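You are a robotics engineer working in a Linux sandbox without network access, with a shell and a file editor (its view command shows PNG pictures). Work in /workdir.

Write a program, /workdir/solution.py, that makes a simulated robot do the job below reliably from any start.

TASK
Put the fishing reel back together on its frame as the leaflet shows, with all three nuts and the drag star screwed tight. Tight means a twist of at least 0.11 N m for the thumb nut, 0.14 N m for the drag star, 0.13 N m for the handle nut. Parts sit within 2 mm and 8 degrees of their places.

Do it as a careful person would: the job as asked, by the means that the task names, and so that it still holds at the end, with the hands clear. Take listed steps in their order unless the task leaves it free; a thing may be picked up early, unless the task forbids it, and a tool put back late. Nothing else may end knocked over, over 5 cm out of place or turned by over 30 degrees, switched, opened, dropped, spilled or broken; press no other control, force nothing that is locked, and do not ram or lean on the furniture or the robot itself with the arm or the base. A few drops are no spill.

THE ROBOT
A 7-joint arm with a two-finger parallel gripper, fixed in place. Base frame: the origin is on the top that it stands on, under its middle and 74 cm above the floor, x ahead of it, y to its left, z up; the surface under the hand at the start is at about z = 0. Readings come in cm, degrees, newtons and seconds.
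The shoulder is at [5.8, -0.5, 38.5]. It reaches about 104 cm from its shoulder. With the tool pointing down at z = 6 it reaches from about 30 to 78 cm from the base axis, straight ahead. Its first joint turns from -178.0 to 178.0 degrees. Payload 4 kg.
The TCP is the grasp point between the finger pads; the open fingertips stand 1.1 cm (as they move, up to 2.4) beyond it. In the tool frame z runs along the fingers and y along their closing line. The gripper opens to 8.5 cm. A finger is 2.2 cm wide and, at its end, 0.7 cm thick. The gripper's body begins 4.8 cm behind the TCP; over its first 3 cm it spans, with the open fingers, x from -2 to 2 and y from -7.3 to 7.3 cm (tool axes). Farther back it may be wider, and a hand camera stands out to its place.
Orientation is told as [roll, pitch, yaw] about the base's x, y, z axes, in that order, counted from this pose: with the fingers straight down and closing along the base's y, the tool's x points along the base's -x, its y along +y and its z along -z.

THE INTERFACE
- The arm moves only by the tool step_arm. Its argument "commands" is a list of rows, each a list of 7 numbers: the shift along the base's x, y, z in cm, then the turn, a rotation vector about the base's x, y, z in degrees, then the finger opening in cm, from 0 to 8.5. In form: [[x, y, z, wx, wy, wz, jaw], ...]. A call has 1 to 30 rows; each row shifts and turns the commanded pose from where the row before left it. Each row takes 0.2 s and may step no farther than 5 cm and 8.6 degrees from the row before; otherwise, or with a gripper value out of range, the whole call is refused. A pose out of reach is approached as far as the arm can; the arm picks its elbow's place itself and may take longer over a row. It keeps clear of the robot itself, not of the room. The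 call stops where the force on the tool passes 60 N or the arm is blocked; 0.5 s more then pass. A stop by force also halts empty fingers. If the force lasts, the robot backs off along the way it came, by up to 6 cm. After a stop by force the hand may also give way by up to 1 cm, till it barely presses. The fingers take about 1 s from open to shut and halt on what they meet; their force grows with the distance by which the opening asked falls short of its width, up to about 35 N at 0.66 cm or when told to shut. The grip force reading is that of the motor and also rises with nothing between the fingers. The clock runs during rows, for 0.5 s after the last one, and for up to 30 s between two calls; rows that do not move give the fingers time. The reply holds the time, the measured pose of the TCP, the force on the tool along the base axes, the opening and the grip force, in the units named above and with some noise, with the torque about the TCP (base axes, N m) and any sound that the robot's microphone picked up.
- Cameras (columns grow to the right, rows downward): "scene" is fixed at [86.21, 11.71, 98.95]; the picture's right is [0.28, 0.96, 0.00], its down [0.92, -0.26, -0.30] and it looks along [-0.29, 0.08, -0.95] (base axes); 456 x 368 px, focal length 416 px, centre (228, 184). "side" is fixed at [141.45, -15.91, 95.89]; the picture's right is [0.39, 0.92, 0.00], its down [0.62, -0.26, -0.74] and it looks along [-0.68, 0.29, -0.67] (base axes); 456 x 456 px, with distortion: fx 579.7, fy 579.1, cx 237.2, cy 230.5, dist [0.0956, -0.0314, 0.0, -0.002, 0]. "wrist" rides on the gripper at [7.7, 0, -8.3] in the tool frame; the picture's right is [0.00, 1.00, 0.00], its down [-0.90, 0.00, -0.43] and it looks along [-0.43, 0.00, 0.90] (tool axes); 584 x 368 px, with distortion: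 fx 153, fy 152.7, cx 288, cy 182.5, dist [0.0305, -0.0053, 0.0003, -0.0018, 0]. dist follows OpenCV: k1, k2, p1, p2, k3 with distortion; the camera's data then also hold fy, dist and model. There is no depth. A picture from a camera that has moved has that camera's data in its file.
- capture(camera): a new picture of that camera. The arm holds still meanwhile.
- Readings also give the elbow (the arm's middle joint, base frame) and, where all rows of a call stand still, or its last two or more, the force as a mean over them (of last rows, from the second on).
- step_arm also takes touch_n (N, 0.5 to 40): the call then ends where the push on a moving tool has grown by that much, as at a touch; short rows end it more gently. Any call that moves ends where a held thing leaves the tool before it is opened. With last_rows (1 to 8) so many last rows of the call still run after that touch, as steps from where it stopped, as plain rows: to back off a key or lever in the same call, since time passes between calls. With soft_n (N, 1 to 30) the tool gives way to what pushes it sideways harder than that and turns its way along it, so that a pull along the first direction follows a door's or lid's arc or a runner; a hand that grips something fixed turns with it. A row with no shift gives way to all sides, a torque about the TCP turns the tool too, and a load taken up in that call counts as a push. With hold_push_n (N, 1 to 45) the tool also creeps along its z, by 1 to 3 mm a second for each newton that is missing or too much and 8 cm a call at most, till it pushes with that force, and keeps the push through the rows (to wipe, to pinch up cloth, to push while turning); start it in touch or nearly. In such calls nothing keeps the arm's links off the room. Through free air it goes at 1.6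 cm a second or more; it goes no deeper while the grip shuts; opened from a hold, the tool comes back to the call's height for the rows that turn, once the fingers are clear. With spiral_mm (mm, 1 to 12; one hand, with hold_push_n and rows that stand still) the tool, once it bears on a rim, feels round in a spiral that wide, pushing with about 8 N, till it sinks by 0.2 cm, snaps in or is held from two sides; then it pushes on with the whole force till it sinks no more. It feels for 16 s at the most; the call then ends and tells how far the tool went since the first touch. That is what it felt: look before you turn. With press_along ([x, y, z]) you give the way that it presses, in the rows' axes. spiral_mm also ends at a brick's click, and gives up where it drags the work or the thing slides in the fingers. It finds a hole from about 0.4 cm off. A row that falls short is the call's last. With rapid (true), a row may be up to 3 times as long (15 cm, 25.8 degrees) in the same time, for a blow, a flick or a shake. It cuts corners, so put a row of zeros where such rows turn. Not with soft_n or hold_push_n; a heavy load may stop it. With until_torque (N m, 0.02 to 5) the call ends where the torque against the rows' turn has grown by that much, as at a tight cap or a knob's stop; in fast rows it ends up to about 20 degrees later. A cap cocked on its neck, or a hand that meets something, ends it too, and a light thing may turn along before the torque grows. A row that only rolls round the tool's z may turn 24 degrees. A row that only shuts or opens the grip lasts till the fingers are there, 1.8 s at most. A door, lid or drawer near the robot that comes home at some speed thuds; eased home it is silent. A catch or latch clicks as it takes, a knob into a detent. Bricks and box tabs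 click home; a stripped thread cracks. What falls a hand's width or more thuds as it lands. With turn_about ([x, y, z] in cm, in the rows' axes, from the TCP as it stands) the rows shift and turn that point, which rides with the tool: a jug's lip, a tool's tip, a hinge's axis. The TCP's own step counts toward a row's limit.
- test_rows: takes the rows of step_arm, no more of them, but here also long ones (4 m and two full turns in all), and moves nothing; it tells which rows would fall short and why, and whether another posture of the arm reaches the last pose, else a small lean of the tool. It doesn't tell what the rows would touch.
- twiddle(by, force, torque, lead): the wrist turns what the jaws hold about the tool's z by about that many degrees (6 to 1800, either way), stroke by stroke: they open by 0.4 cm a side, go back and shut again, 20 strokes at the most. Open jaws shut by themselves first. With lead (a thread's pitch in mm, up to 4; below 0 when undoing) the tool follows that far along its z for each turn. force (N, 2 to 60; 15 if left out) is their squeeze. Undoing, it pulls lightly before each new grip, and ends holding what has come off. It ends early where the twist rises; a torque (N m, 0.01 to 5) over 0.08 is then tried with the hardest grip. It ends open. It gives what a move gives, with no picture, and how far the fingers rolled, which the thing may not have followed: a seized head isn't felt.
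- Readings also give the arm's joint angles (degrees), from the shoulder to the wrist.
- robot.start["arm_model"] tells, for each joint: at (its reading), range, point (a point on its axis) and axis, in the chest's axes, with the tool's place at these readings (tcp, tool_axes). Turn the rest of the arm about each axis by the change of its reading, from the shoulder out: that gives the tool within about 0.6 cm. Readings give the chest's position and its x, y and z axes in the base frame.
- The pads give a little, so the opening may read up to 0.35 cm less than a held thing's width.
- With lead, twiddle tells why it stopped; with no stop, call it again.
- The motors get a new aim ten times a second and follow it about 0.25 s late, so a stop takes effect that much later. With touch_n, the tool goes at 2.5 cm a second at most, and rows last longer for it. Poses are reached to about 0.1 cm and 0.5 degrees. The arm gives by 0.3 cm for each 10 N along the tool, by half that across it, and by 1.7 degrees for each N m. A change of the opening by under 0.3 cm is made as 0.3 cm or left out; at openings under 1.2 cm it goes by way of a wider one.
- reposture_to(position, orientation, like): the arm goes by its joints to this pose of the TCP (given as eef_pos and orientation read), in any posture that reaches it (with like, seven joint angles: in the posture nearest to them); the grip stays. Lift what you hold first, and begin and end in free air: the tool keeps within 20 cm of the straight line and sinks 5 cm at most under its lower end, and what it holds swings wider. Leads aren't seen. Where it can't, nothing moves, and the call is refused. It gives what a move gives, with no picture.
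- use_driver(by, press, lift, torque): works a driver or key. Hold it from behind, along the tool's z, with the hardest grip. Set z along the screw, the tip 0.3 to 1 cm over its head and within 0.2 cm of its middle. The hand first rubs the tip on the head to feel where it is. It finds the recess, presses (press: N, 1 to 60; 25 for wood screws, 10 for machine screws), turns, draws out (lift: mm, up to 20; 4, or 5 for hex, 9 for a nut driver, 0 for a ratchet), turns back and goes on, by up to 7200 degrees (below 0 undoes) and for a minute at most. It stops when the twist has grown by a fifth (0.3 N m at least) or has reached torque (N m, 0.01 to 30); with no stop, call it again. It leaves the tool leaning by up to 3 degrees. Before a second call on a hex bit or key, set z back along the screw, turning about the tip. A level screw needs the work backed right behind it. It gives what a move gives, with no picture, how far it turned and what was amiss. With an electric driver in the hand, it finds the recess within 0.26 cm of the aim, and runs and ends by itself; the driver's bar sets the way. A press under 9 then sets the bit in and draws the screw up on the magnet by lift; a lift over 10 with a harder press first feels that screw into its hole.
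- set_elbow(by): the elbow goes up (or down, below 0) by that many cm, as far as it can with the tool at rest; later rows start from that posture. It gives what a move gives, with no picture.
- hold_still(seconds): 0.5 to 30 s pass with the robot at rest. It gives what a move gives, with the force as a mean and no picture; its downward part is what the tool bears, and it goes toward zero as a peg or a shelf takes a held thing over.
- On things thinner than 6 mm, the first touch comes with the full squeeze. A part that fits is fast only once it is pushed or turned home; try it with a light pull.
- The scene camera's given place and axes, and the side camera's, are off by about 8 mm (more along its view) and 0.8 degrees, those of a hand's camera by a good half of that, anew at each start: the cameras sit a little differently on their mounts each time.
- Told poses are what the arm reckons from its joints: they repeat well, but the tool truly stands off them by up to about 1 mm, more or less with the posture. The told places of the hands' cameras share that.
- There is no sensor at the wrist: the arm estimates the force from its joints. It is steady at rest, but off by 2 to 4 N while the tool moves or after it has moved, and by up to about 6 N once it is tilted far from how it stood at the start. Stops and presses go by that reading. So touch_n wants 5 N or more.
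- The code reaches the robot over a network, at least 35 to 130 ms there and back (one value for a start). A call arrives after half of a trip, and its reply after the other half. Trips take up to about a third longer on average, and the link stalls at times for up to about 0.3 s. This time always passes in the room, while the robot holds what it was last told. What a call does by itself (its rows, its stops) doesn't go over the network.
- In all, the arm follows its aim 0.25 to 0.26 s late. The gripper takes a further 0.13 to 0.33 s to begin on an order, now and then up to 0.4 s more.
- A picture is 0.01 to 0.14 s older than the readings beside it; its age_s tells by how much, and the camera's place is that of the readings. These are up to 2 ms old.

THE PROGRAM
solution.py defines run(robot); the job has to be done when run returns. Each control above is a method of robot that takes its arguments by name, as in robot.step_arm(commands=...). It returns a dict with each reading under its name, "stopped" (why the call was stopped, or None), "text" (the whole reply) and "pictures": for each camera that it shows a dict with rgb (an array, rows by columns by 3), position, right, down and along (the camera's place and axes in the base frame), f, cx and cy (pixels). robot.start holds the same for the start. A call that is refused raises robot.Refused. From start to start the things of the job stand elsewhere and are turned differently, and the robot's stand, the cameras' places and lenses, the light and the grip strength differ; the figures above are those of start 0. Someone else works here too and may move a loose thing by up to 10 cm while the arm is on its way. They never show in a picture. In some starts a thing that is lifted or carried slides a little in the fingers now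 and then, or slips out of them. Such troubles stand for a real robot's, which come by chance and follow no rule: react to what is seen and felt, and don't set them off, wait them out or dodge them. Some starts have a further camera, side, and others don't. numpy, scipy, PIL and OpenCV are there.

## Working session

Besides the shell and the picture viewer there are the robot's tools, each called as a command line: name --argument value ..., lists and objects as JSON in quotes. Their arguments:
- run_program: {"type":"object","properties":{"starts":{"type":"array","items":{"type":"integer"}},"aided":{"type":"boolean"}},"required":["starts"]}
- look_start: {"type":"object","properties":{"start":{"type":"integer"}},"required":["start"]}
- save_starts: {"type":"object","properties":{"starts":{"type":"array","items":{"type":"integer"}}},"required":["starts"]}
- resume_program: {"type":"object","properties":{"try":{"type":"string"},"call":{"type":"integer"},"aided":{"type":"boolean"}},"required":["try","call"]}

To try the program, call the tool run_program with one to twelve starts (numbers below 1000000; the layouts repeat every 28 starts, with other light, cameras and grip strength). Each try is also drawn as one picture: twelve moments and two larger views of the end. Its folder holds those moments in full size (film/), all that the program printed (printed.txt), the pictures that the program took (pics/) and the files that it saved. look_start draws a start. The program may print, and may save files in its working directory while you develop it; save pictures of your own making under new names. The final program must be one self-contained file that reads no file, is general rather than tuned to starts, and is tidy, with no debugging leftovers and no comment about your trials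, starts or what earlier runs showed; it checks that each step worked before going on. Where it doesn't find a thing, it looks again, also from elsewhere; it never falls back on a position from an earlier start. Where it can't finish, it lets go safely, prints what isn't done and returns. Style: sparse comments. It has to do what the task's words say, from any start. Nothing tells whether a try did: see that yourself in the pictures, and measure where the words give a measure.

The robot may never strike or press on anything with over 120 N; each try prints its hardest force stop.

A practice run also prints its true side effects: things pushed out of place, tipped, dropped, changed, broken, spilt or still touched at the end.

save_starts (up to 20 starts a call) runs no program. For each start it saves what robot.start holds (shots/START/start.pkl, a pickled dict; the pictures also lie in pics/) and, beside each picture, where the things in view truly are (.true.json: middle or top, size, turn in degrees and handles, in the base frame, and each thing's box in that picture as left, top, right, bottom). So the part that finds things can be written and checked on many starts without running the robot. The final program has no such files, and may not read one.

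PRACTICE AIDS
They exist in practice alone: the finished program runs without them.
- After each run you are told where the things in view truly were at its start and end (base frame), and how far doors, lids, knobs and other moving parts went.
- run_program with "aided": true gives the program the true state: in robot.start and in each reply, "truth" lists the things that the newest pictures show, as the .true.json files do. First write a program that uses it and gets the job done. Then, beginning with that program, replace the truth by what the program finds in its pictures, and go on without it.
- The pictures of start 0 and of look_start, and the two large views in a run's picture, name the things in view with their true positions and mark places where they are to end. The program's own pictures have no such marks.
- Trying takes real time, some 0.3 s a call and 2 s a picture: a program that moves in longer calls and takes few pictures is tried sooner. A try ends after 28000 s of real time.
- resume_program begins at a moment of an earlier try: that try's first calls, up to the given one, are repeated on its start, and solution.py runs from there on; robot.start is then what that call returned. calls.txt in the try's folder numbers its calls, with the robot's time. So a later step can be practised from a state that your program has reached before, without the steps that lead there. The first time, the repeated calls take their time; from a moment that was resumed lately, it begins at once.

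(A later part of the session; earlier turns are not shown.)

```bash
cd /workdir; cat src/h_job.py
```

```text
# ---------------------------------------------------------------- the job

STEEPEST = 30       # a part taken with the hand tilted more than this is set down and taken anew
HOVER = 1.2
PLAY = .45
SHIFTS = (0, 0, 0), (.12, 0, .7), (-.06, .1, -.7), (-.06, -.1, 0)


@dataclass
class Grasp:
    """The tool's pose in the part's axes, and whether the part may go to its seat so."""
    hold: np.ndarray
    width: float
    opening: float
    direct: bool


def back(tool, by):
    return tool @ pose((0, 0, -by))


def astride(nut, side):
    """The pose of the tool in which it turns a nut on its thread."""
    height = .55 * (nut.kind.face - .6) + fingertip(nut.kind.grips[0].width)
    return pose(nut.pose[:3, 3] + UP * height, pointing(side))


def crowding(room):
    return 6 * max(0, 1 - room) ** 2


def holds(thing, grip):
    """The grip's poses of the tool that suit the way in which the thing lies, each with its cost."""
    tip, footing = fingertip(grip.width), thing.footing
    tips = corners([(-1.1, -grip.width / 2, tip), (1.1, grip.width / 2, tip)])
    for hold, tilt, cost in grip.holds():
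        tool = thing.pose @ hold
        sunk = max(0, footing - .05 - apply(tool, tips)[:, 2].min())
        if slant(tool) < 61 and abs(tool[2, 1]) < .35 and sunk < .75:
            cost += max(tilt, slant(tool)) / 10 + 3 * sunk + 10 * abs(tool[2, 1])
            yield shifted(hold, thing.pose[2, :3] * sunk), cost


def stances(kind, hold):
    """The poses over the origin in which the hand can let go of what it holds so, with their costs, the best first:
    upright, or so nearly that it rights itself, else on its side."""
    boxes, options = hand_boxes(2.), []
    for axes in [np.eye(3)] + [pointing(0, tilt) @ hold[:3, :3].T for tilt in TILTS]:
        rest = kind.grounded(axes)
        tool, lean = rest @ hold, lean_of(rest)
        clear = lowest(boxes[2:], tool) > .3 and lowest(boxes[:2], tool) > -.45
        if clear and slant(tool) < 61 and abs(tool[2, 1]) < .1:
            lying = 4 + min(abs(lean - other) for other in (0, *kind.leans) if other < 110) / 20
            lying += 6 * (lean > 172 - kind.topples)
            options.append((2 * lean / kind.topples if lean < kind.topples / 2 else lying, rest))
    return sorted(options, key=lambda option: option[0])


class Job(Bench):
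    def grasps(self, thing):
        """The ways to take hold of a thing, the best first."""
        kind, options, bearing = thing.kind, [], self.arm.bearing(thing.middle)
        for grip in kind.grips:
            for hold, cost in holds(thing, grip):
                tool, direct = thing.pose @ hold, grip is kind.grips[0] and slant(hold) < STEEPEST + 1
                cost += abs(wrap(heading(tool[:3, 0]) - bearing)) / 180
                cost += 5 * (not direct) + 4 * (grip is not kind.grips[0]) + 4 * (slant(hold) > 61)
                cost += 3 * sum(turn_between(tool, miss) < 25 for miss in thing.misses)
                options += [(cost + extra, Grasp(hold, grip.width, grip.width + 2 * gap, direct and not thing.askew))
                            for gap, extra in ((.55, 0), (.3, 1))]
        others, good = self.obstacles(thing), []
        nearby = others[np.linalg.norm(others - thing.middle, axis=1) < 40]
        for cost, grasp in sorted(options, key=lambda option: option[0]):
            if len(good) > 11 and cost > sorted(good)[11][0] or good and cost > min(good)[0] + 3:
                break
            path = [back(thing.pose @ grasp.hold, by) for by in (0, 1.5, 3, 4.5)]
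            if all(self.arm.free(tool, .12, opening=grasp.opening, obstacles=nearby) for tool in path[::3]):
                room = min(self.arm.clearance(tool, grasp.opening, obstacles=nearby) for tool in path)
                rests = stances(kind, grasp.hold)
                alone = box_gap(hand_boxes(grasp.width)[:2], path[0], nearby) > .05
                around = self.arm.clearance(path[0], grasp.opening, obstacles=thing.cloud) > .05
                if room > .12 and rests and alone and around:
                    good.append((cost + crowding(room) + rests[0][0], len(good), grasp))
        return [grasp for *_, grasp in sorted(good)]

    def placing(self, thing, hold, goals, lift, margin):
        """The best of these poses of the thing for the hand that brings it down from that much higher."""
        others, opening, options = self.obstacles(thing), thing.kind.grips[0].width + .8, []
        for goal in goals:
            path = [raised(goal, by) @ hold for by in np.linspace(.3, lift, 4)]
            if all(self.arm.free(tool, margin, opening=opening, obstacles=others) for tool in path):
                room = min(self.arm.clearance(tool, opening, obstacles=others) for tool in path)
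                elbow, roll = self.arm.solve(path[0])[[3, 6]]
                strain = abs(roll - self.arm.joints[6]) / 900 + (abs(roll) > 165) + max(0, elbow - 120) / 10
                along = abs(goal[:3, 2] @ rz(self.arm.bearing(goal[:3, 3]))[:, 0])      # best laid across the arm
                options.append((crowding(room) + strain + along, goal))
        return min(options, key=lambda option: option[0])[1] if options else None

    def seating(self, thing, seat, hold, margin):
        """The pose in which the thing comes to rest on its seat, turned so as to suit the hand."""
        yaws = range(0, 360, seat.kind.symmetry if seat.kind.symmetry > 90 else 15)
        goals = [self.frame @ flat(*seat.place[:2], yaw, seat.rest) for yaw in yaws]
        return self.placing(thing, hold, goals, seat.entry + HOVER - seat.rest, margin)

    def sighting(self, thing, held, moves=None):
        """The pose in the tool's axes at which a picture shows the thing in the hand."""
        view = self.picture()
        tag('hand', thing.kind.name, self.arm.tool @ held)
        where = fit([view], thing.kind, self.arm.tool @ held, moves, (1.5, 1.2, 1) + (BLUR,) * 4)
        return inverse(self.arm.tool) @ where

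    def close_on(self, thing, grasp):
        """Comes in from behind the grasp and grips the thing."""
        tool = thing.pose @ grasp.hold
        self.arm.settle(back(tool, 4))
        if not self.arm.approach(tool) or abs(self.arm.grip(0) - grasp.width) > .45:
            self.arm.grip(grasp.opening)
            self.arm.move(back(self.arm.aim, 4), 1.)
            raise Trouble(f'the grip missed the {thing.kind.name}')
        held = inverse(self.arm.tool) @ thing.pose
        seen = self.sighting(thing, held)
        log('gripped', thing.kind.name, self.arm.width, displacement(thing.kind, held, seen))
        pushed = displacement(thing.kind, held, seen) > .3
        slack = max(0, thing.cloud[:, 2].max() - lowest(hand_boxes(self.arm.width)[:2], self.arm.tool))
        self.arm.load = Load(seen if pushed else held, seen, bounds(thing.kind.cloud), self.arm.width, slack)
        thing.pose, thing.askew, thing.misses, thing.duds = None, False, (), ()

    def pushes(self, thing, loose):
        """The shifts along the ground that take a thing into the open past what is fixed, each with its cost."""
        outline, others = hull(thing.cloud[:, :2]), KDTree(self.obstacles(thing)[:, :2])
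        walls = [hull(piece[:, :2]).astype('f4') for piece in self.pieces(thing, *loose)
                 if piece[:, 2].max() > thing.footing + .3 and piece[:, 2].min() < thing.cloud[:, 2].max()]

        def overlap(shift):
            return sum(cv2.intersectConvexConvex((outline + shift).astype('f4'), wall)[0] for wall in walls)

        for way in circle(1):
            for length in itertools.takewhile(lambda by: overlap(way * by) < overlap(0) + .1, range(1, 15)):
                remote = max(0, abs(self.arm.reach(thing.middle[:2] + way * length) - 50) - 20)
                cramped = max(0, 4 - others.query(outline + way * length)[0].min())
                if length % 2 == 0:
                    yield np.r_[way * length, 0], length / 3 + 2 * cramped + remote

    def shove(self, thing):
        """Pushes a thing that cannot be gripped where it lies into the open with the shut fingers."""
        loose = [other for other in self.known(thing) if other.kind.grips and not other.fitted]
        fixed, everything, boxes = self.obstacles(thing, *loose), self.obstacles(), hand_boxes(0)
        options = [(cost + abs(tilt) / 20 + (turn % 180 == 0), shift, pointing(heading(shift) + turn, tilt))
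                   for shift, cost in self.pushes(thing, loose)
                   for turn in range(0, 360, 90) for tilt in (0, -24, 24, -45, 45)]
        for _, shift, axes in sorted(options, key=lambda option: option[0]):
            tool, way = pose(thing.middle - axes[:, 2] * (fingertip(0) - .6), axes), shift / np.linalg.norm(shift)
            tool = raised(tool, thing.footing + .15 - lowest(boxes[:2], tool))
            starts = (shifted(tool, -way * by) for by in np.arange(0, 20, .25))
            start = next(start for start in starts if box_gap(boxes, start, thing.cloud) > .3)
            end = shifted(start, shift + .3 * way)
            path = [(back(start, by), everything) for by in (0, 1.5, 3, 4.5)]
            path += [(spot, fixed) for spot in np.linspace(start, end, 9)]
            if all(self.arm.free(spot, .12, opening=0, obstacles=points) for spot, points in path):
                break
        else:
            return
        log('SHOVE', thing.kind.name, thing.middle, thing.footing, shift, slant(start))
        self.arm.grip(0)
        self.travel(back(start, 4.5))
        self.arm.settle(back(start, 4))
        self.arm.approach(start)
        self.arm.approach(shifted(self.arm.aim, (end - start)[:3, 3]))
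        self.arm.move(back(shifted(self.arm.aim, -.4 * way), 4), 1.)
        for other in [thing] + loose:
            if segment_gap(other.cloud, thing.middle - way, thing.middle + shift) < thing.kind.radius + 1:
                other.doubt = FALLEN
        self.lose(thing, thing.middle + shift)

    def take(self, thing, seat):
        """Picks the thing up, and tells whether it can go to its seat as it is held."""
        above = self.locate(thing)
        if thing.kind is STAR and thing.pose[:3, 2] @ thing.facing < 0:       # it looks the same from both sides
            thing.pose = thing.pose @ STAR_OVERTURNED
        grasps = self.grasps(thing)
        if not grasps or len(thing.misses) == 2:
            thing.misses += (thing.pose,)
            self.shove(thing)
            raise Trouble(f'there is no way to take hold of the {thing.kind.name}')
        grasp = next((g for g in grasps if g.direct and self.seating(thing, seat, g.hold, -.05) is not None), None)
        direct, grasp = grasp is not None, grasp or grasps[0]
        log('grasp', thing.kind.name, 'direct', direct, 'tilt', slant(grasp.hold), slant(thing.pose @ grasp.hold), 'opening', grasp.opening, 'of', len(grasps), 'r', self.arm.reach(thing.middle))
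        thing.misses += (thing.pose @ grasp.hold,)
        self.arm.grip(grasp.opening)
        self.travel(back(thing.pose @ grasp.hold, 4.5))
        expected, view = thing.pose, self.picture()
        tag('pre', thing.kind.name, thing.pose)
        if not self.confirm(thing, [view, above]) or apart(thing.pose, expected) > .3:
            raise Trouble(f'the {thing.kind.name} has moved')
        self.close_on(thing, grasp)
        self.arm.move(raised(self.arm.aim, 1.2), .6)
        return direct

    def release(self, thing, where, opening):
        self.arm.load, thing.pose, thing.facing = None, where, where[:3, 2]
        self.arm.grip(opening)
        self.arm.move(raised(self.arm.aim, 1.), 1.)

    def above(self, goal):
        """How far the thing in the hand is above this pose."""
        return (self.arm.tool @ self.arm.load.held)[2, 3] - goal[2, 3]

    def lower(self, goal):
        self.arm.touch(raised(self.arm.aim, -self.above(goal) - .4), .4)

    def arrives(self, goal):
        """Travels to a pose if there is a way, and tells whether there was."""
        try:
            self.travel(goal)
        except Slip:
            raise
        except Trouble:
            return False
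        return True

    def set_down(self, thing):
        """Stands the thing, or else lays it, on a free spot of the table that the hand reaches well."""
        hold, here, others = inverse(self.arm.load.held), self.arm.tool[:3, 3], self.obstacles()
        spots = [spot for spot in self.spots if -50 < self.arm.bearing(spot) < 70
                 and np.linalg.norm((others - spot)[:, :2], axis=1).min() > thing.kind.radius + 4]
        spots.sort(key=lambda spot: np.linalg.norm(spot - here) + 3 * max(0, abs(self.arm.reach(spot) - 48) - 8))
        for (_, rest), spot in itertools.product(stances(thing.kind, hold)[:4], spots[:40:2]):
            goal = self.placing(thing, hold, [flat(*spot[:2], yaw) @ rest for yaw in range(0, 360, 15)],
                                2 + self.arm.load.slack, .05)
            if goal is not None and self.arrives(raised(goal, 2 + self.arm.load.slack) @ hold):
                log('STAGE', thing.kind.name, spot, goal[2, 2])
                self.lower(goal)
                if lean_of(goal) < thing.kind.topples:
                    goal = flat(*spot[:2], heading(goal[:3, 0])) @ thing.kind.resting(0)
                thing.doubt = TIPPED
                return self.release(thing, goal, self.arm.width + 1.1)
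        raise Impasse(f'there is no free spot on the table for the {thing.kind.name}')

    def sag(self, thing):
        """How far the thing has slid down in the fingers since it was taken."""
        load, tool = self.arm.load, self.arm.tool
        moves = [(*UP, 0, 0, 0), (*tool[:3, 1], 0, 0, 0)] + TURN * bool(thing.kind.symmetry)
        seen = self.sighting(thing, load.seen, moves)
        log('slide', thing.kind.name, displacement(thing.kind, seen, load.seen), tool[2, :3] @ (seen - load.seen)[:3, 3], self.arm.width - load.width)
        return tool[2, :3] @ (load.seen - seen)[:3, 3]

    def ease(self, goal):
        """Works the cover's bearing onto the end of the spool's shaft."""
        for _ in range(3):
            self.arm.wiggle()
            log('eased', self.above(goal))
            if self.above(goal) < 0:
                break

    def push_home(self, thing, goal):
        """Lowers the thing to its place, feeling for the hole where it catches, and lets go of it there."""
        start, play = self.arm.aim @ self.arm.load.held, PLAY + max(0, -thing.kind.grips[0].place[2])
        for shift in SHIFTS[:1] if thing.kind is PLATE else SHIFTS:       # a miss tilts the plate in the grip
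            hover = start @ flat(*shift) @ inverse(self.arm.load.held)
            self.arm.settle(hover)
            self.lower(goal)
            log('foot', thing.kind.name, self.above(goal))
            if self.above(goal) > play:
                self.arm.feel_round(4)
                self.lower(goal)
                log('SPIRAL', thing.kind.name, self.above(goal), apart(self.arm.tool, hover))
            if self.above(goal) <= play and apart(self.arm.tool, hover) < .55:
                if thing.kind is COVER:
                    self.ease(goal)
                return self.release(thing, goal, self.arm.width + .85)
            self.arm.move(raised(self.arm.aim, hover[2, 3] - self.arm.aim[2, 3]), 1.)
        raise Trouble(f'the {thing.kind.name} did not go on')

    def insert(self, thing, seat):
        """Brings the thing in the hand to where it rests on its seat."""
        load = self.arm.load
        goal = self.seating(thing, seat, inverse(load.held), -.3)
        if goal is None:
            raise Trouble(f'the hand cannot bring the {thing.kind.name} to its seat')
        hover = raised(goal, seat.entry + HOVER - seat.rest) @ inverse(load.held)
        try:
            self.travel(hover)
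            sag = self.sag(thing)
            if (sag > .25 or abs(self.arm.width - load.width) > .15) and thing.retaken < 2:
                thing.retaken += 1
                raise Trouble(f'the {thing.kind.name} slid in the fingers')
            if sag > .15:
                load.held = shifted(load.held, self.arm.tool[2, :3] * -sag)
            self.push_home(thing, goal)
        except Slip:
            if apart(self.arm.tool, hover) > 4 or not self.catch(thing, seat, goal, load):
                raise
        thing.fitted = True
        if thing.kind is STAR and thing.last_seen is not None:
            self.check_way_up(thing, seat)
        if thing.kind is HANDLE:
            self.true_up(thing, goal, load)

    def check_way_up(self, star, seat):
        """Takes the star off again if it has slid past its thread, as it does when it is upside down."""
        options = [star], [Thing(STAR, raised(star.pose, seat.place[2] - seat.rest))]
        if likeliest(self.inspect(star.pose[:3, 3]), self.reel(star), options) is options[1]:
            star.pose, width = options[1][0].pose, STAR.grips[0].width
            self.embrace(star)
            star.pose = star.pose @ STAR_OVERTURNED
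            self.close_on(star, Grasp(inverse(star.pose) @ self.arm.aim, width, width + 1, False))
            star.fitted = False
            self.arm.move(raised(self.arm.aim, seat.entry + HOVER - seat.place[2]), .6)

    def gauge(self, handle):
        """Measures the fitted handle's pose, and tells how far it is turned from the line of the studs."""
        views = self.inspect(handle.pose[:3, 3])
        guesses = [fit(views[:1], HANDLE, handle.pose @ flat(0, 0, turn), TURN) for turn in range(-90, 90, 15)]
        guess = ranked(views, [view.clear for view in views], HANDLE, guesses)[0]
        seen = fit(views, HANDLE, guess, SLIDES + RISE + TURN)
        handle.pose = raised(seen, handle.pose[2, 3] - seen[2, 3])
        log('HANDLE', (inverse(self.frame) @ seen)[:3, 3] - (*SHAFT, 13.9), wrap(heading(handle.pose[:3, 0]) - heading(self.frame[:3, 0]), 180), len(views))
        return wrap(heading(handle.pose[:3, 0]) - heading(self.frame[:3, 0]), 180)

    def true_up(self, handle, goal, load):
        """Shifts the handle within its play on the shaft to the middle of its place, before its nut holds it."""
        tool = raised(goal, .1) @ inverse(load.held)
        for _ in range(2):
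            if abs(self.gauge(handle)) > 15 or apart(handle.pose, goal) < .08:
                return
            self.travel(back(tool, 4.5))
            self.arm.settle(back(tool, 4))
            if self.arm.approach(tool) and abs(self.arm.grip(0) - load.width) < .3:
                tool = shifted(tool, np.clip((goal - handle.pose)[:3, 3], -.2, .2))
                self.arm.settle(tool)
            self.release(handle, goal, load.width + .85)

    def catch(self, thing, seat, goal, load):
        """Tells whether a part that fell over its seat went onto it, and pushes it home if it hangs on the way."""
        grasp = Grasp(inverse(load.held), load.width, load.width + 1.1, True)
        self.arm.grip(grasp.opening)
        options = [[Thing(thing.kind, raised(goal, by))] for by in np.arange(0, seat.entry - seat.rest + .3, .5)]
        found = likeliest(self.inspect(goal[:3, 3]), self.reel(), [[]] + options)
        thing.pose = found[0].pose if found else None
        if found and distance(thing.pose, goal) > .1:
            self.travel(back(thing.pose @ grasp.hold, 4.5))
            self.close_on(thing, grasp)
            self.push_home(thing, goal)
        return bool(found)

    def straddle(self, thing, tools):
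        """Comes down with open fingers round a part on the reel, in the pose that the arm reaches best."""
        opening, others = thing.kind.grips[0].width + 1, self.obstacles()
        tools = [tool for tool in tools if (joints := self.arm.solve(tool)) is not None and abs(joints[6]) < 160]
        if not tools:
            raise Trouble(f'the hand cannot reach the {thing.kind.name}')
        tool = min(tools, key=lambda tool: turn_between(tool, self.arm.tool)
                   + 360 * (self.arm.clearance(tool, opening, obstacles=others) < .1))
        self.arm.grip(opening)
        self.arm.move(raised(self.arm.aim, 3))
        self.travel(raised(tool, 4.5))
        self.arm.settle(raised(tool, 2.5))
        if not self.arm.approach(tool):
            raise Trouble(f'the fingers did not go round the {thing.kind.name}')

    def embrace(self, nut):
        self.straddle(nut, [astride(nut, heading(nut.pose[:3, 0]) + side) for side in nut.kind.grips[0].sides])

    def screw(self, nut, seat, by, torque):
        """Turns the nut between the fingers, and tells the twist at which they stopped."""
        self.arm.settle(astride(nut, heading(self.arm.tool[:3, 0])))
        turned, twist = self.arm.twiddle(by, torque, seat.lead if by > 0 else -seat.lead)
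        if self.arm.width < nut.kind.grips[0].width - .6:
            raise Trouble(f'the fingers lost the {nut.kind.name}')
        nut.pose[2, 3] = max(seat.place[2], nut.pose[2, 3] - turned * seat.lead / 3600)
        log('twiddled', seat.kind.name, nut.pose[2, 3], turned, twist)
        return twist

    def tighten(self, nut, seat):
        """Screws a nut down till the twist rises near its seat, then nips it up well beyond what is asked."""
        self.embrace(nut)
        for _ in range(8):
            twist = self.screw(nut, seat, 720, 1.6 * seat.tight)
            if twist > 1.1 * seat.tight and nut.pose[2, 3] < .3 * seat.rest + .7 * seat.place[2]:
                for _ in range(3):
                    self.screw(nut, seat, 40, 2.5 * seat.tight)
                return self.arm.move(raised(self.arm.aim, 4), 1.)
        raise Impasse(f'the {nut.kind.name} did not screw tight')

    def complete(self, thing, seat):
        """Fits one part, starting over when a step fails."""
        reason = f'the {thing.kind.name} could not be held so as to fit it'
        for _ in range(12):
            try:
                if self.arm.load:
                    self.set_down(thing)
                if not thing.fitted and self.take(thing, seat):
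                    self.insert(thing, seat)
                if thing.fitted:
                    return self.tighten(thing, seat) if seat.tight else None
            except Slip as slip:
                log('SLIP', thing.kind.name, *slip.args)
                print(f'The {thing.kind.name} slipped out of the fingers; looking for it.')
                self.lose(thing, *slip.args)
                thing.doubt = FALLEN
            except (Trouble, self.robot.Refused) as trouble:
                log('TROUBLE', trouble)
                print(f'Trying again, as {trouble}.')
                thing.doubt, reason = FALLEN if len(thing.misses) > 1 else max(thing.doubt, TIPPED), trouble
                if len(thing.misses) == 4 and thing.pose is not None:
                    thing.duds += (thing.pose,)
                    self.lose(thing, thing.middle)
        raise Impasse(reason)

    def crank(self, handle, by):
        """Turns the fitted handle by one of its knobs."""
        self.straddle(handle, [handle.pose @ pose(knob.place + UP * fingertip(knob.width), pointing(side))
                               for knob in HANDLE.grips[1:] for side in (0, 180)])
        hold, steps = inverse(handle.pose) @ self.arm.aim, 1 + int(abs(by) / 8)
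        if abs(self.arm.grip(0) - HANDLE.grips[1].width) < .3:
            for _ in range(steps):
                handle.pose = handle.pose @ flat(0, 0, by / steps)
                self.arm.touch(handle.pose @ hold, .4)
        self.arm.grip(HANDLE.grips[1].width + 1)

    def align(self, handle, nut, seat):
        """Where its nut has dragged the handle round, slackens the nut, turns the handle back and tightens anew."""
        for tries_left in range(6, -1, -1):
            if abs(self.gauge(handle)) < 6:
                return
            if not tries_left:
                raise Impasse('the handle does not lie along the frame')
            with suppress(Trouble):
                self.embrace(nut)
                self.screw(nut, seat, -240, 4 * seat.tight)
                self.crank(handle, -self.gauge(handle))
            self.complete(nut, seat)

    def withdraw(self, thing):
        """Sets down what the hand may still hold and takes the hand clear."""
        for _ in range(3):
            with suppress(Trouble, Impasse, self.robot.Refused):
                if self.arm.load:
                    self.set_down(thing)
        self.arm.load = None
        with suppress(Trouble, self.robot.Refused):
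            self.arm.grip(self.arm.width + 1)
            self.arm.move(raised(self.arm.aim, np.clip(30 - self.arm.aim[2, 3], 0, 10)), 2.)


def run(robot):
    job, thing, done = Job(robot), None, 0
    try:
        job.prepare()
        for thing, seat in zip(job.things, SEATS):
            job.complete(thing, seat)
            done += 1
            log('DONE', seat.kind.name)
        job.align(job.things[done - 2], thing, seat)
        print('The reel is assembled, with its nuts and the drag star tight.')
    except Exception as reason:
        log(_tb.format_exc())
        print(f'Stopped: {reason}. Not done: {", ".join(seat.kind.name for seat in SEATS[done:]) or "the handle"}.')
    job.withdraw(thing)
```

```bash
cd /workdir; cat src/a_base.py src/b_parts.py
```

```text
"""Reassembles the fishing reel. Lengths are in cm and angles in degrees; poses are 4x4 matrices."""
import itertools
import re
from contextlib import suppress
from copy import copy
from dataclasses import dataclass, replace

import cv2
import numpy as np
from scipy.ndimage import gaussian_filter
from scipy.optimize import least_squares
from scipy.spatial import KDTree
from scipy.spatial.transform import Rotation

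UP = np.array([0., 0., 1.])
TOOL_DOWN = np.diag([-1., 1., -1.])


class Trouble(Exception):
    """A step did not work out, and may be tried again."""


class Slip(Trouble):
    """What the hand held has left it, at the place that is given."""


class Impasse(Exception):
    """The job cannot be finished."""


# ---------------------------------------------------------------- geometry

def spin(vector):
    return cv2.Rodrigues(np.radians(np.asarray(vector, float)))[0]


def spin_of(axes):
    return Rotation.from_matrix(axes).as_rotvec(degrees=True)


def rz(angle):
    return spin([0, 0, angle])


def ry(angle):
    return spin([0, angle, 0])


def wrap(angle, period=360):
    return (angle + period / 2) % period - period / 2


def turn_between(a, b):
    return np.linalg.norm(spin_of(a[:3, :3] @ b[:3, :3].T))


def heading(vector):
    return np.degrees(np.arctan2(vector[1], vector[0]))


def pose(place=(0, 0, 0), axes=np.eye(3)):
    result = np.eye(4)
    result[:3, :3], result[:3, 3] = axes, place
    return result


def flat(x, y, yaw=0., z=0.):
    return pose((x, y, z), rz(yaw))


def shifted(where, by):
    return pose(by) @ where


def raised(where, by):
    return shifted(where, by * UP)


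def apply(where, points):
    return np.asarray(points, float) @ where[:3, :3].T + where[:3, 3]


def inverse(where):
    return pose(-where[:3, 3] @ where[:3, :3], where[:3, :3].T)


def apart(a, b):
    return np.linalg.norm(a[:2, 3] - b[:2, 3])


def distance(a, b):
    return np.linalg.norm(a[:3, 3] - b[:3, 3])


def upright(where):
    return where[2, 2] > .998


def lean_of(where):
    return np.degrees(np.arccos(np.clip(where[2, 2], -1, 1)))


def slant(tool):
    """How far the fingers are from pointing straight down."""
    return 180 - lean_of(tool)


def pointing(side, tilt=0.):
    """Tool axes with the camera toward the heading side and the fingers swung that way by tilt."""
    return rz(side + 180) @ ry(tilt) @ TOOL_DOWN


def bounds(points):
    return np.array([points.min(0), points.max(0)])


def circle(radius, x=0., y=0., corners=24):
    angles = np.linspace(0, 2 * np.pi, corners, endpoint=False)
    return np.c_[x + radius * np.cos(angles), y + radius * np.sin(angles)]


def rectangle(length, width, x=0., y=0.):
    return np.array([[1, 1], [-1, 1], [-1, -1], [1, -1]]) * [length / 2, width / 2] + [x, y]


def hull(*outlines):
    return cv2.convexHull(np.vstack(outlines).astype('f4'))[:, 0].astype(float)


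def level(outline, z):
    return np.c_[outline, np.full(len(outline), z)]

# ---------------------------------------------------------------- the things

# Colours are given as multiples of the table's colour.
TABLE = (1., 1., 1.)
PALE = (1.6, 1.3, 1.19)
STEEL = (1.33, 1.07, .94)
CHROME = (.95, .79, .69)
DARK = (.53, .43, .39)
BLACK = (.38, .32, .3)
HOLE = (.33, .29, .26)
BRASS = (1.5, .97, .42)
WOOD = (1.45, .92, .53)
RED = (1.1, .39, .35)
ORANGE = (1.9, .82, .42)
LINE = (1.25, 1.1, .33)
PAPER = (1.75, 1.4, 1.17)
METALS = STEEL, CHROME, BRASS


@dataclass
class Solid:
    """A convex prism; a hole is a solid of which only the ends show."""
    outline: np.ndarray
    bottom: float
    top: float
    colour: tuple
    hole: bool = False

    @property
    def ends(self):
        return np.vstack([level(self.outline, self.bottom), level(self.outline, self.top)])


def rod(radius, bottom, top, colour, x=0., y=0.):
    return Solid(circle(radius, x, y), bottom, top, colour)


def bore(radius, bottom, top, x=0., y=0.):
    return Solid(circle(radius, x, y, 16), bottom, top, HOLE, True)


TILTS = 0, -8, 8, -16, 16, -24, 24, -30, 30, -38, 38, -45, 45, -52, 52, -60, 60, -75, 75, -90, 90


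def fingertip(opening):
    """How far the fingertips stand beyond the TCP."""
    return np.sqrt(5.75 ** 2 - (opening / 2 - .55) ** 2) - 3.3


@dataclass
class Grip:
    """Where the fingertips go in the part's axes, the headings that the hand may have there, how far it may tilt,
    and whether it comes from the part's underside."""
    place: tuple
    width: float
    sides: tuple = range(0, 360, 15)
    steepest: float = 90.
    under: bool = False

    def holds(self):
        """Poses of the tool in the part's axes, each with its cost."""
        flip, shifts = spin((180 * self.under, 0, 0)), (0, -.35, .35, -.7, .7)[:5 if 1 < self.width < 4 else 3]
        for side, tilt, shift in itertools.product(self.sides, TILTS, shifts):
            if abs(tilt) <= self.steepest:
                axes, ahead = flip @ pointing(side, tilt), rz(side)[:, 0]
                beyond = shift + np.sign(tilt) * np.interp(abs(tilt), (0, 33, 45, 90), (-1.1, 0, 0, .6))
                tcp = self.place + flip @ ahead * beyond + axes @ (1.1 * np.sign(tilt), 0, -fingertip(self.width))
                yield pose(tcp, axes), abs(tilt), bool(tilt) + 3 * abs(shift) + .8 * abs(self.place @ ahead)


class EndGrip(Grip):
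    """A grip on the two ends of a part that lies on its side."""

    def holds(self):
        for side, half, shift in itertools.product(self.sides, (0, 180), (0, -.5, .5)):
            axes = rz(side) @ spin((90, 0, 0)) @ rz(half)
            yield pose(self.place + axes @ (shift, 0, .6 - fingertip(self.width)), axes), 0, 3 + 3 * abs(shift)


@dataclass(eq=False)
class Kind:
    """A shape with the height of the face that shows from above. The first grip is the one to fit it with;
    symmetry is the turn after which it looks the same, and leans are the other ways in which it may rest."""
    name: str
    solids: list
    face: float
    grips: tuple = ()
    symmetry: int = 0
    leans: tuple = ()

    def __post_init__(self):
        self.cloud = np.vstack([surface_points(s) for s in self.solids if not s.hole])
        self.radius = np.hypot(self.cloud[:, 0], self.cloud[:, 1]).max()
        self.colours = list(dict.fromkeys(s.colour for s in self.solids))
        self.palette = np.array([TABLE] + [np.multiply(c, light) for c in self.colours for light in (1, .75)])
        self.ends = np.vstack([s.ends for s in self.solids])
        self.topples = heading((self.cloud[:, 2].mean(), self.solids[0].outline[:, 1].max()))

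    def middle(self, standing):
        return np.r_[bounds(self.ends).mean(0)[:2], self.face if standing else self.cloud[:, 2].mean()]

    def centre(self, where):
        return apply(where, self.middle(False))

    def yaws(self, lean, step):
        return range(0, 360 if lean % 180 else self.symmetry or 1, step)

    def grounded(self, axes):
        """The pose with these axes in which it touches the ground and has its middle over the origin."""
        return pose(-np.r_[(axes @ self.middle(axes[2, 2] > .7))[:2], (self.ends @ axes[2]).min()], axes)

    def resting(self, lean):
        return self.grounded(spin((lean, 0, 0)))


def surface_points(solid):
    closed = np.vstack([solid.outline, solid.outline[:1]])
    run = np.r_[0, np.cumsum(np.linalg.norm(np.diff(closed, axis=0), axis=1))]
    spacing = .5 if run[-1] < 60 else 1.2
    stations = np.linspace(0, run[-1], max(8, int(run[-1] / spacing)), endpoint=False)
    rim = np.c_[np.interp(stations, run, closed[:, 0]), np.interp(stations, run, closed[:, 1])]
    heights = np.linspace(solid.bottom, solid.top, 2 + int((solid.top - solid.bottom) / (3 * spacing)))
    inner = (rim[::2] + rim.mean(0)) / 2
    return np.vstack([level(rim, z) for z in heights] + [level(inner, solid.top)])


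STUDS = [(-3.55, .62), (3.55, .62)]
SHAFT = (0., -2.73)
SCREWS = [(x, y, 2.05) for x in (-6.8, 6.8) for y in (-4.5, 4.5)]
EGG = hull(circle(4.4, corners=48), circle(2.45, *SHAFT, corners=32))
LOBES = [hull(circle(.85, *at * .4, corners=12), circle(.36, *at * 1.92, corners=12)) for at in circle(1, corners=6)]

FRAME = Kind('frame', [
    Solid(rectangle(16, 11.4), 0, 2, WOOD), *[rod(.42, 2, 2.05, STEEL, x, y) for x, y, _ in SCREWS],
    rod(4.5, 2, 2.6, CHROME), rod(4.05, 2.6, 2.61, RED), rod(1.15, 2.6, 3.2, BRASS), bore(.45, 2.6, 3.2),
    *[Solid(rectangle(1.7, 2, x), 2, 3.4, BLACK) for x in (-5.3, 5.3)],
    *[rod(.42, 3.4, 3.5, STEEL, x) for x in (-5.43, 5.43)],
    Solid(rectangle(2.5, .5, 0, 3.75), 4.4, 6.6, STEEL), Solid(rectangle(6.5, .4, 0, 4.65), 4.8, 6.2, STEEL),
    *[rod(.3, 2.6, 8.4, CHROME, x, y) for x, y in [(-1.25, 3.5), (1.25, 3.5), (-2.1, -3.05), (2.1, -3.05)]],
    *[rod(.4, 2.6, 8.4, CHROME, *at) for at in STUDS], *[rod(.22, 8.4, 13, STEEL, *at) for at in STUDS]],
    2.2, symmetry=180)
SPOOL = Kind('line spool', [
    rod(.4, 0, .9, CHROME), rod(2.87, .9, 1.1, STEEL), rod(2.6, 1.1, 5.5, LINE), rod(2.87, 5.5, 5.7, STEEL),
    rod(.4, 5.7, 8.1, CHROME)], 5.7, [Grip((0, 0, 6.15), .78)], leans=(19, 90))
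PLATE = Kind('bridge plate', [
    Solid(EGG, 0, .5, PALE), bore(.42, 0, .5), *[bore(.28, 0, .5, *at) for at in STUDS],
    rod(.4, .5, 4.7, CHROME, *SHAFT), rod(.3, 4.7, 7.3, CHROME, *SHAFT)], .5,
    [Grip((*SHAFT, 1.2), .8), EndGrip((0, 3.4, .25), .5, (-15, 0, 15))], 360, (108,))
PINION = Kind('pinion', [rod(.8, 0, 1.4, BRASS), bore(.42, 0, 1.4)], 1.4,
              [Grip((0, 0, .1), 1.52), EndGrip((0, 0, .7), 1.4)], leans=(90,))
GEAR = Kind('main gear', [rod(1.8, 0, 1, BRASS), bore(.42, 0, 1)], 1., [Grip((0, 0, .1), 3.45)], leans=(90,))
WASHER = Kind('drag washer', [rod(1.4, 0, .3, DARK), bore(.42, 0, .3)], .3, [Grip((0, 0, -.25), 2.8)])
SLEEVE = Kind('drag sleeve', [rod(1.4, 0, .3, CHROME), rod(.65, .3, 2.8, STEEL), bore(.42, 0, 2.8)],
              .3, [Grip((0, 0, .7), 1.29), EndGrip((0, 0, 1.4), 2.8)], leans=(107,))
COVER = Kind('side cover', [
    Solid(EGG, 0, 2.3, RED), bore(.75, 0, 2.3, *SHAFT), *[bore(.28, 0, 2.3, *at) for at in STUDS],
    rod(.93, 2.3, 3.6, STEEL)], 2.3, [Grip((0, 0, 2.55), 1.8)], 360)
THUMB_NUT = Kind('thumb nut', [rod(.45, 0, .4, STEEL), rod(.9, .4, 1.5, STEEL), bore(.24, 0, 1.5)], 1.5,
                 [Grip((0, 0, .1), 1.74), Grip((0, 0, 1.45), 1.74, under=True), EndGrip((0, 0, .75), 1.5)],
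                 leans=(48, 90, 180))
STAR = Kind('drag star', [rod(1.3, 0, .8, DARK), *[Solid(lobe, 0, .8, DARK) for lobe in LOBES], bore(.38, 0, .8)], .8,
            [Grip((0, 0, .05), 4.18, range(0, 360, 60), 0), Grip((0, 0, .05), 4.5, range(30, 360, 60)),
             Grip((0, 0, .75), 4.5, range(30, 360, 60), under=True)], 60, (90,))
STAR_OVERTURNED = pose((0, 0, STAR.face), spin((180, 0, 0)))
HANDLE = Kind('paddle handle', [
    Solid(hull(circle(.88, -4.75), circle(.88, 4.75)), 0, .45, STEEL), bore(.33, 0, .45),
    *[rod(.9, .45, 3, BLACK, x) for x in (-4.75, 4.75)]], .8,
    [Grip((0, 0, 0), 1.78, (0, 180)), Grip((-4.75, 0, .7), 1.8), Grip((4.75, 0, .7), 1.8)], 180, (90,))
HANDLE_NUT = Kind('handle nut', [rod(1.03, 0, 1.48, ORANGE), rod(.55, 1.48, 1.8, ORANGE), bore(.3, 0, 1)], 1.48,
                  [Grip((0, 0, .1), 2.07), Grip((0, 0, 1.45), 2.07, under=True), EndGrip((0, 0, .9), 1.8)],
                  leans=(90, 140, 180))
BLOCK = Kind('spool block', [Solid(rectangle(7, 7), 0, 1.4, WOOD), bore(.5, 0, 1.4)], 1.4, symmetry=90)
PEG = Kind('washer peg', [Solid(rectangle(4, 4), 0, .8, WOOD), rod(.8, .8, 1.5, WOOD), rod(.35, 1.5, 2.1, WOOD)],
           .8, symmetry=90)
PEGGED = Kind('washer on its peg', PEG.solids + [rod(1.4, 1.5, 1.8, DARK)], .8, symmetry=90)
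BLOCKED = Kind('spool in its block', BLOCK.solids[:1] + [replace(s, bottom=s.bottom + .5, top=s.top + .5)
                                                         for s in SPOOL.solids[1:]], 6.2, symmetry=90)
STACKS = {PEGGED: {PEG: 0, WASHER: 1.5}, BLOCKED: {BLOCK: 0, SPOOL: .5}}
SCREW = Kind('screw head', [rod(.42, -.05, 0, STEEL)], 0.)
BUSHING = Kind('bushing', [rod(1.15, -.6, 0, BRASS), bore(.45, -.6, 0)], 0.)
MARKS = [(SCREW, at) for at in SCREWS] + [(SCREW, (x, 0, 3.5)) for x in (-5.43, 5.43)] + [(BUSHING, (0, 0, 3.2))]


def sheet_points(across, up):
    """Points of the leaflet's sloping sheet, in its own axes."""
    across, up = np.broadcast_arrays(across, up)
    return np.stack([across, up * .47 - 9.65, up * .883], -1).reshape(-1, 3)


LEAFLET = Kind('leaflet', [Solid(rectangle(42, 19.3 - .73 * z, 0, .165 * z), z, z + 1.5, PAPER)
                           for z in np.arange(0, 26, 1.5)], 26.5)


@dataclass
class Seat:
    """A part's place in the frame's axes, the heights of its foot where it first meets a rod and where it
    comes to rest unturned, and for a nut the twist that is tight in N m and the pitch in mm."""
    kind: Kind
    place: tuple
    entry: float
    rest: float = None
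    tight: float = 0.
    lead: float = 0.

    def __post_init__(self):
        self.rest = self.rest or self.place[2]


SEATS = [
    Seat(SPOOL, (0, 0, 2.5), 13), Seat(PLATE, (0, 0, 8.4), 13), Seat(PINION, (0, 0, 8.9), 13),
    Seat(GEAR, (*SHAFT, 8.9), 15.7), Seat(WASHER, (*SHAFT, 9.9), 15.7), Seat(SLEEVE, (*SHAFT, 10.2), 15.7),
    Seat(COVER, (0, 0, 8.9), 15.7), *[Seat(THUMB_NUT, (*stud, 11.3), 13, 11.8, .11, .8) for stud in STUDS],
    Seat(STAR, (*SHAFT, 13), 15.7, 13.4, .14, 1.25), Seat(HANDLE, (*SHAFT, 13.9), 15.7),
    Seat(HANDLE_NUT, (*SHAFT, 14.4), 15.7, 15, .13, 1)]
```

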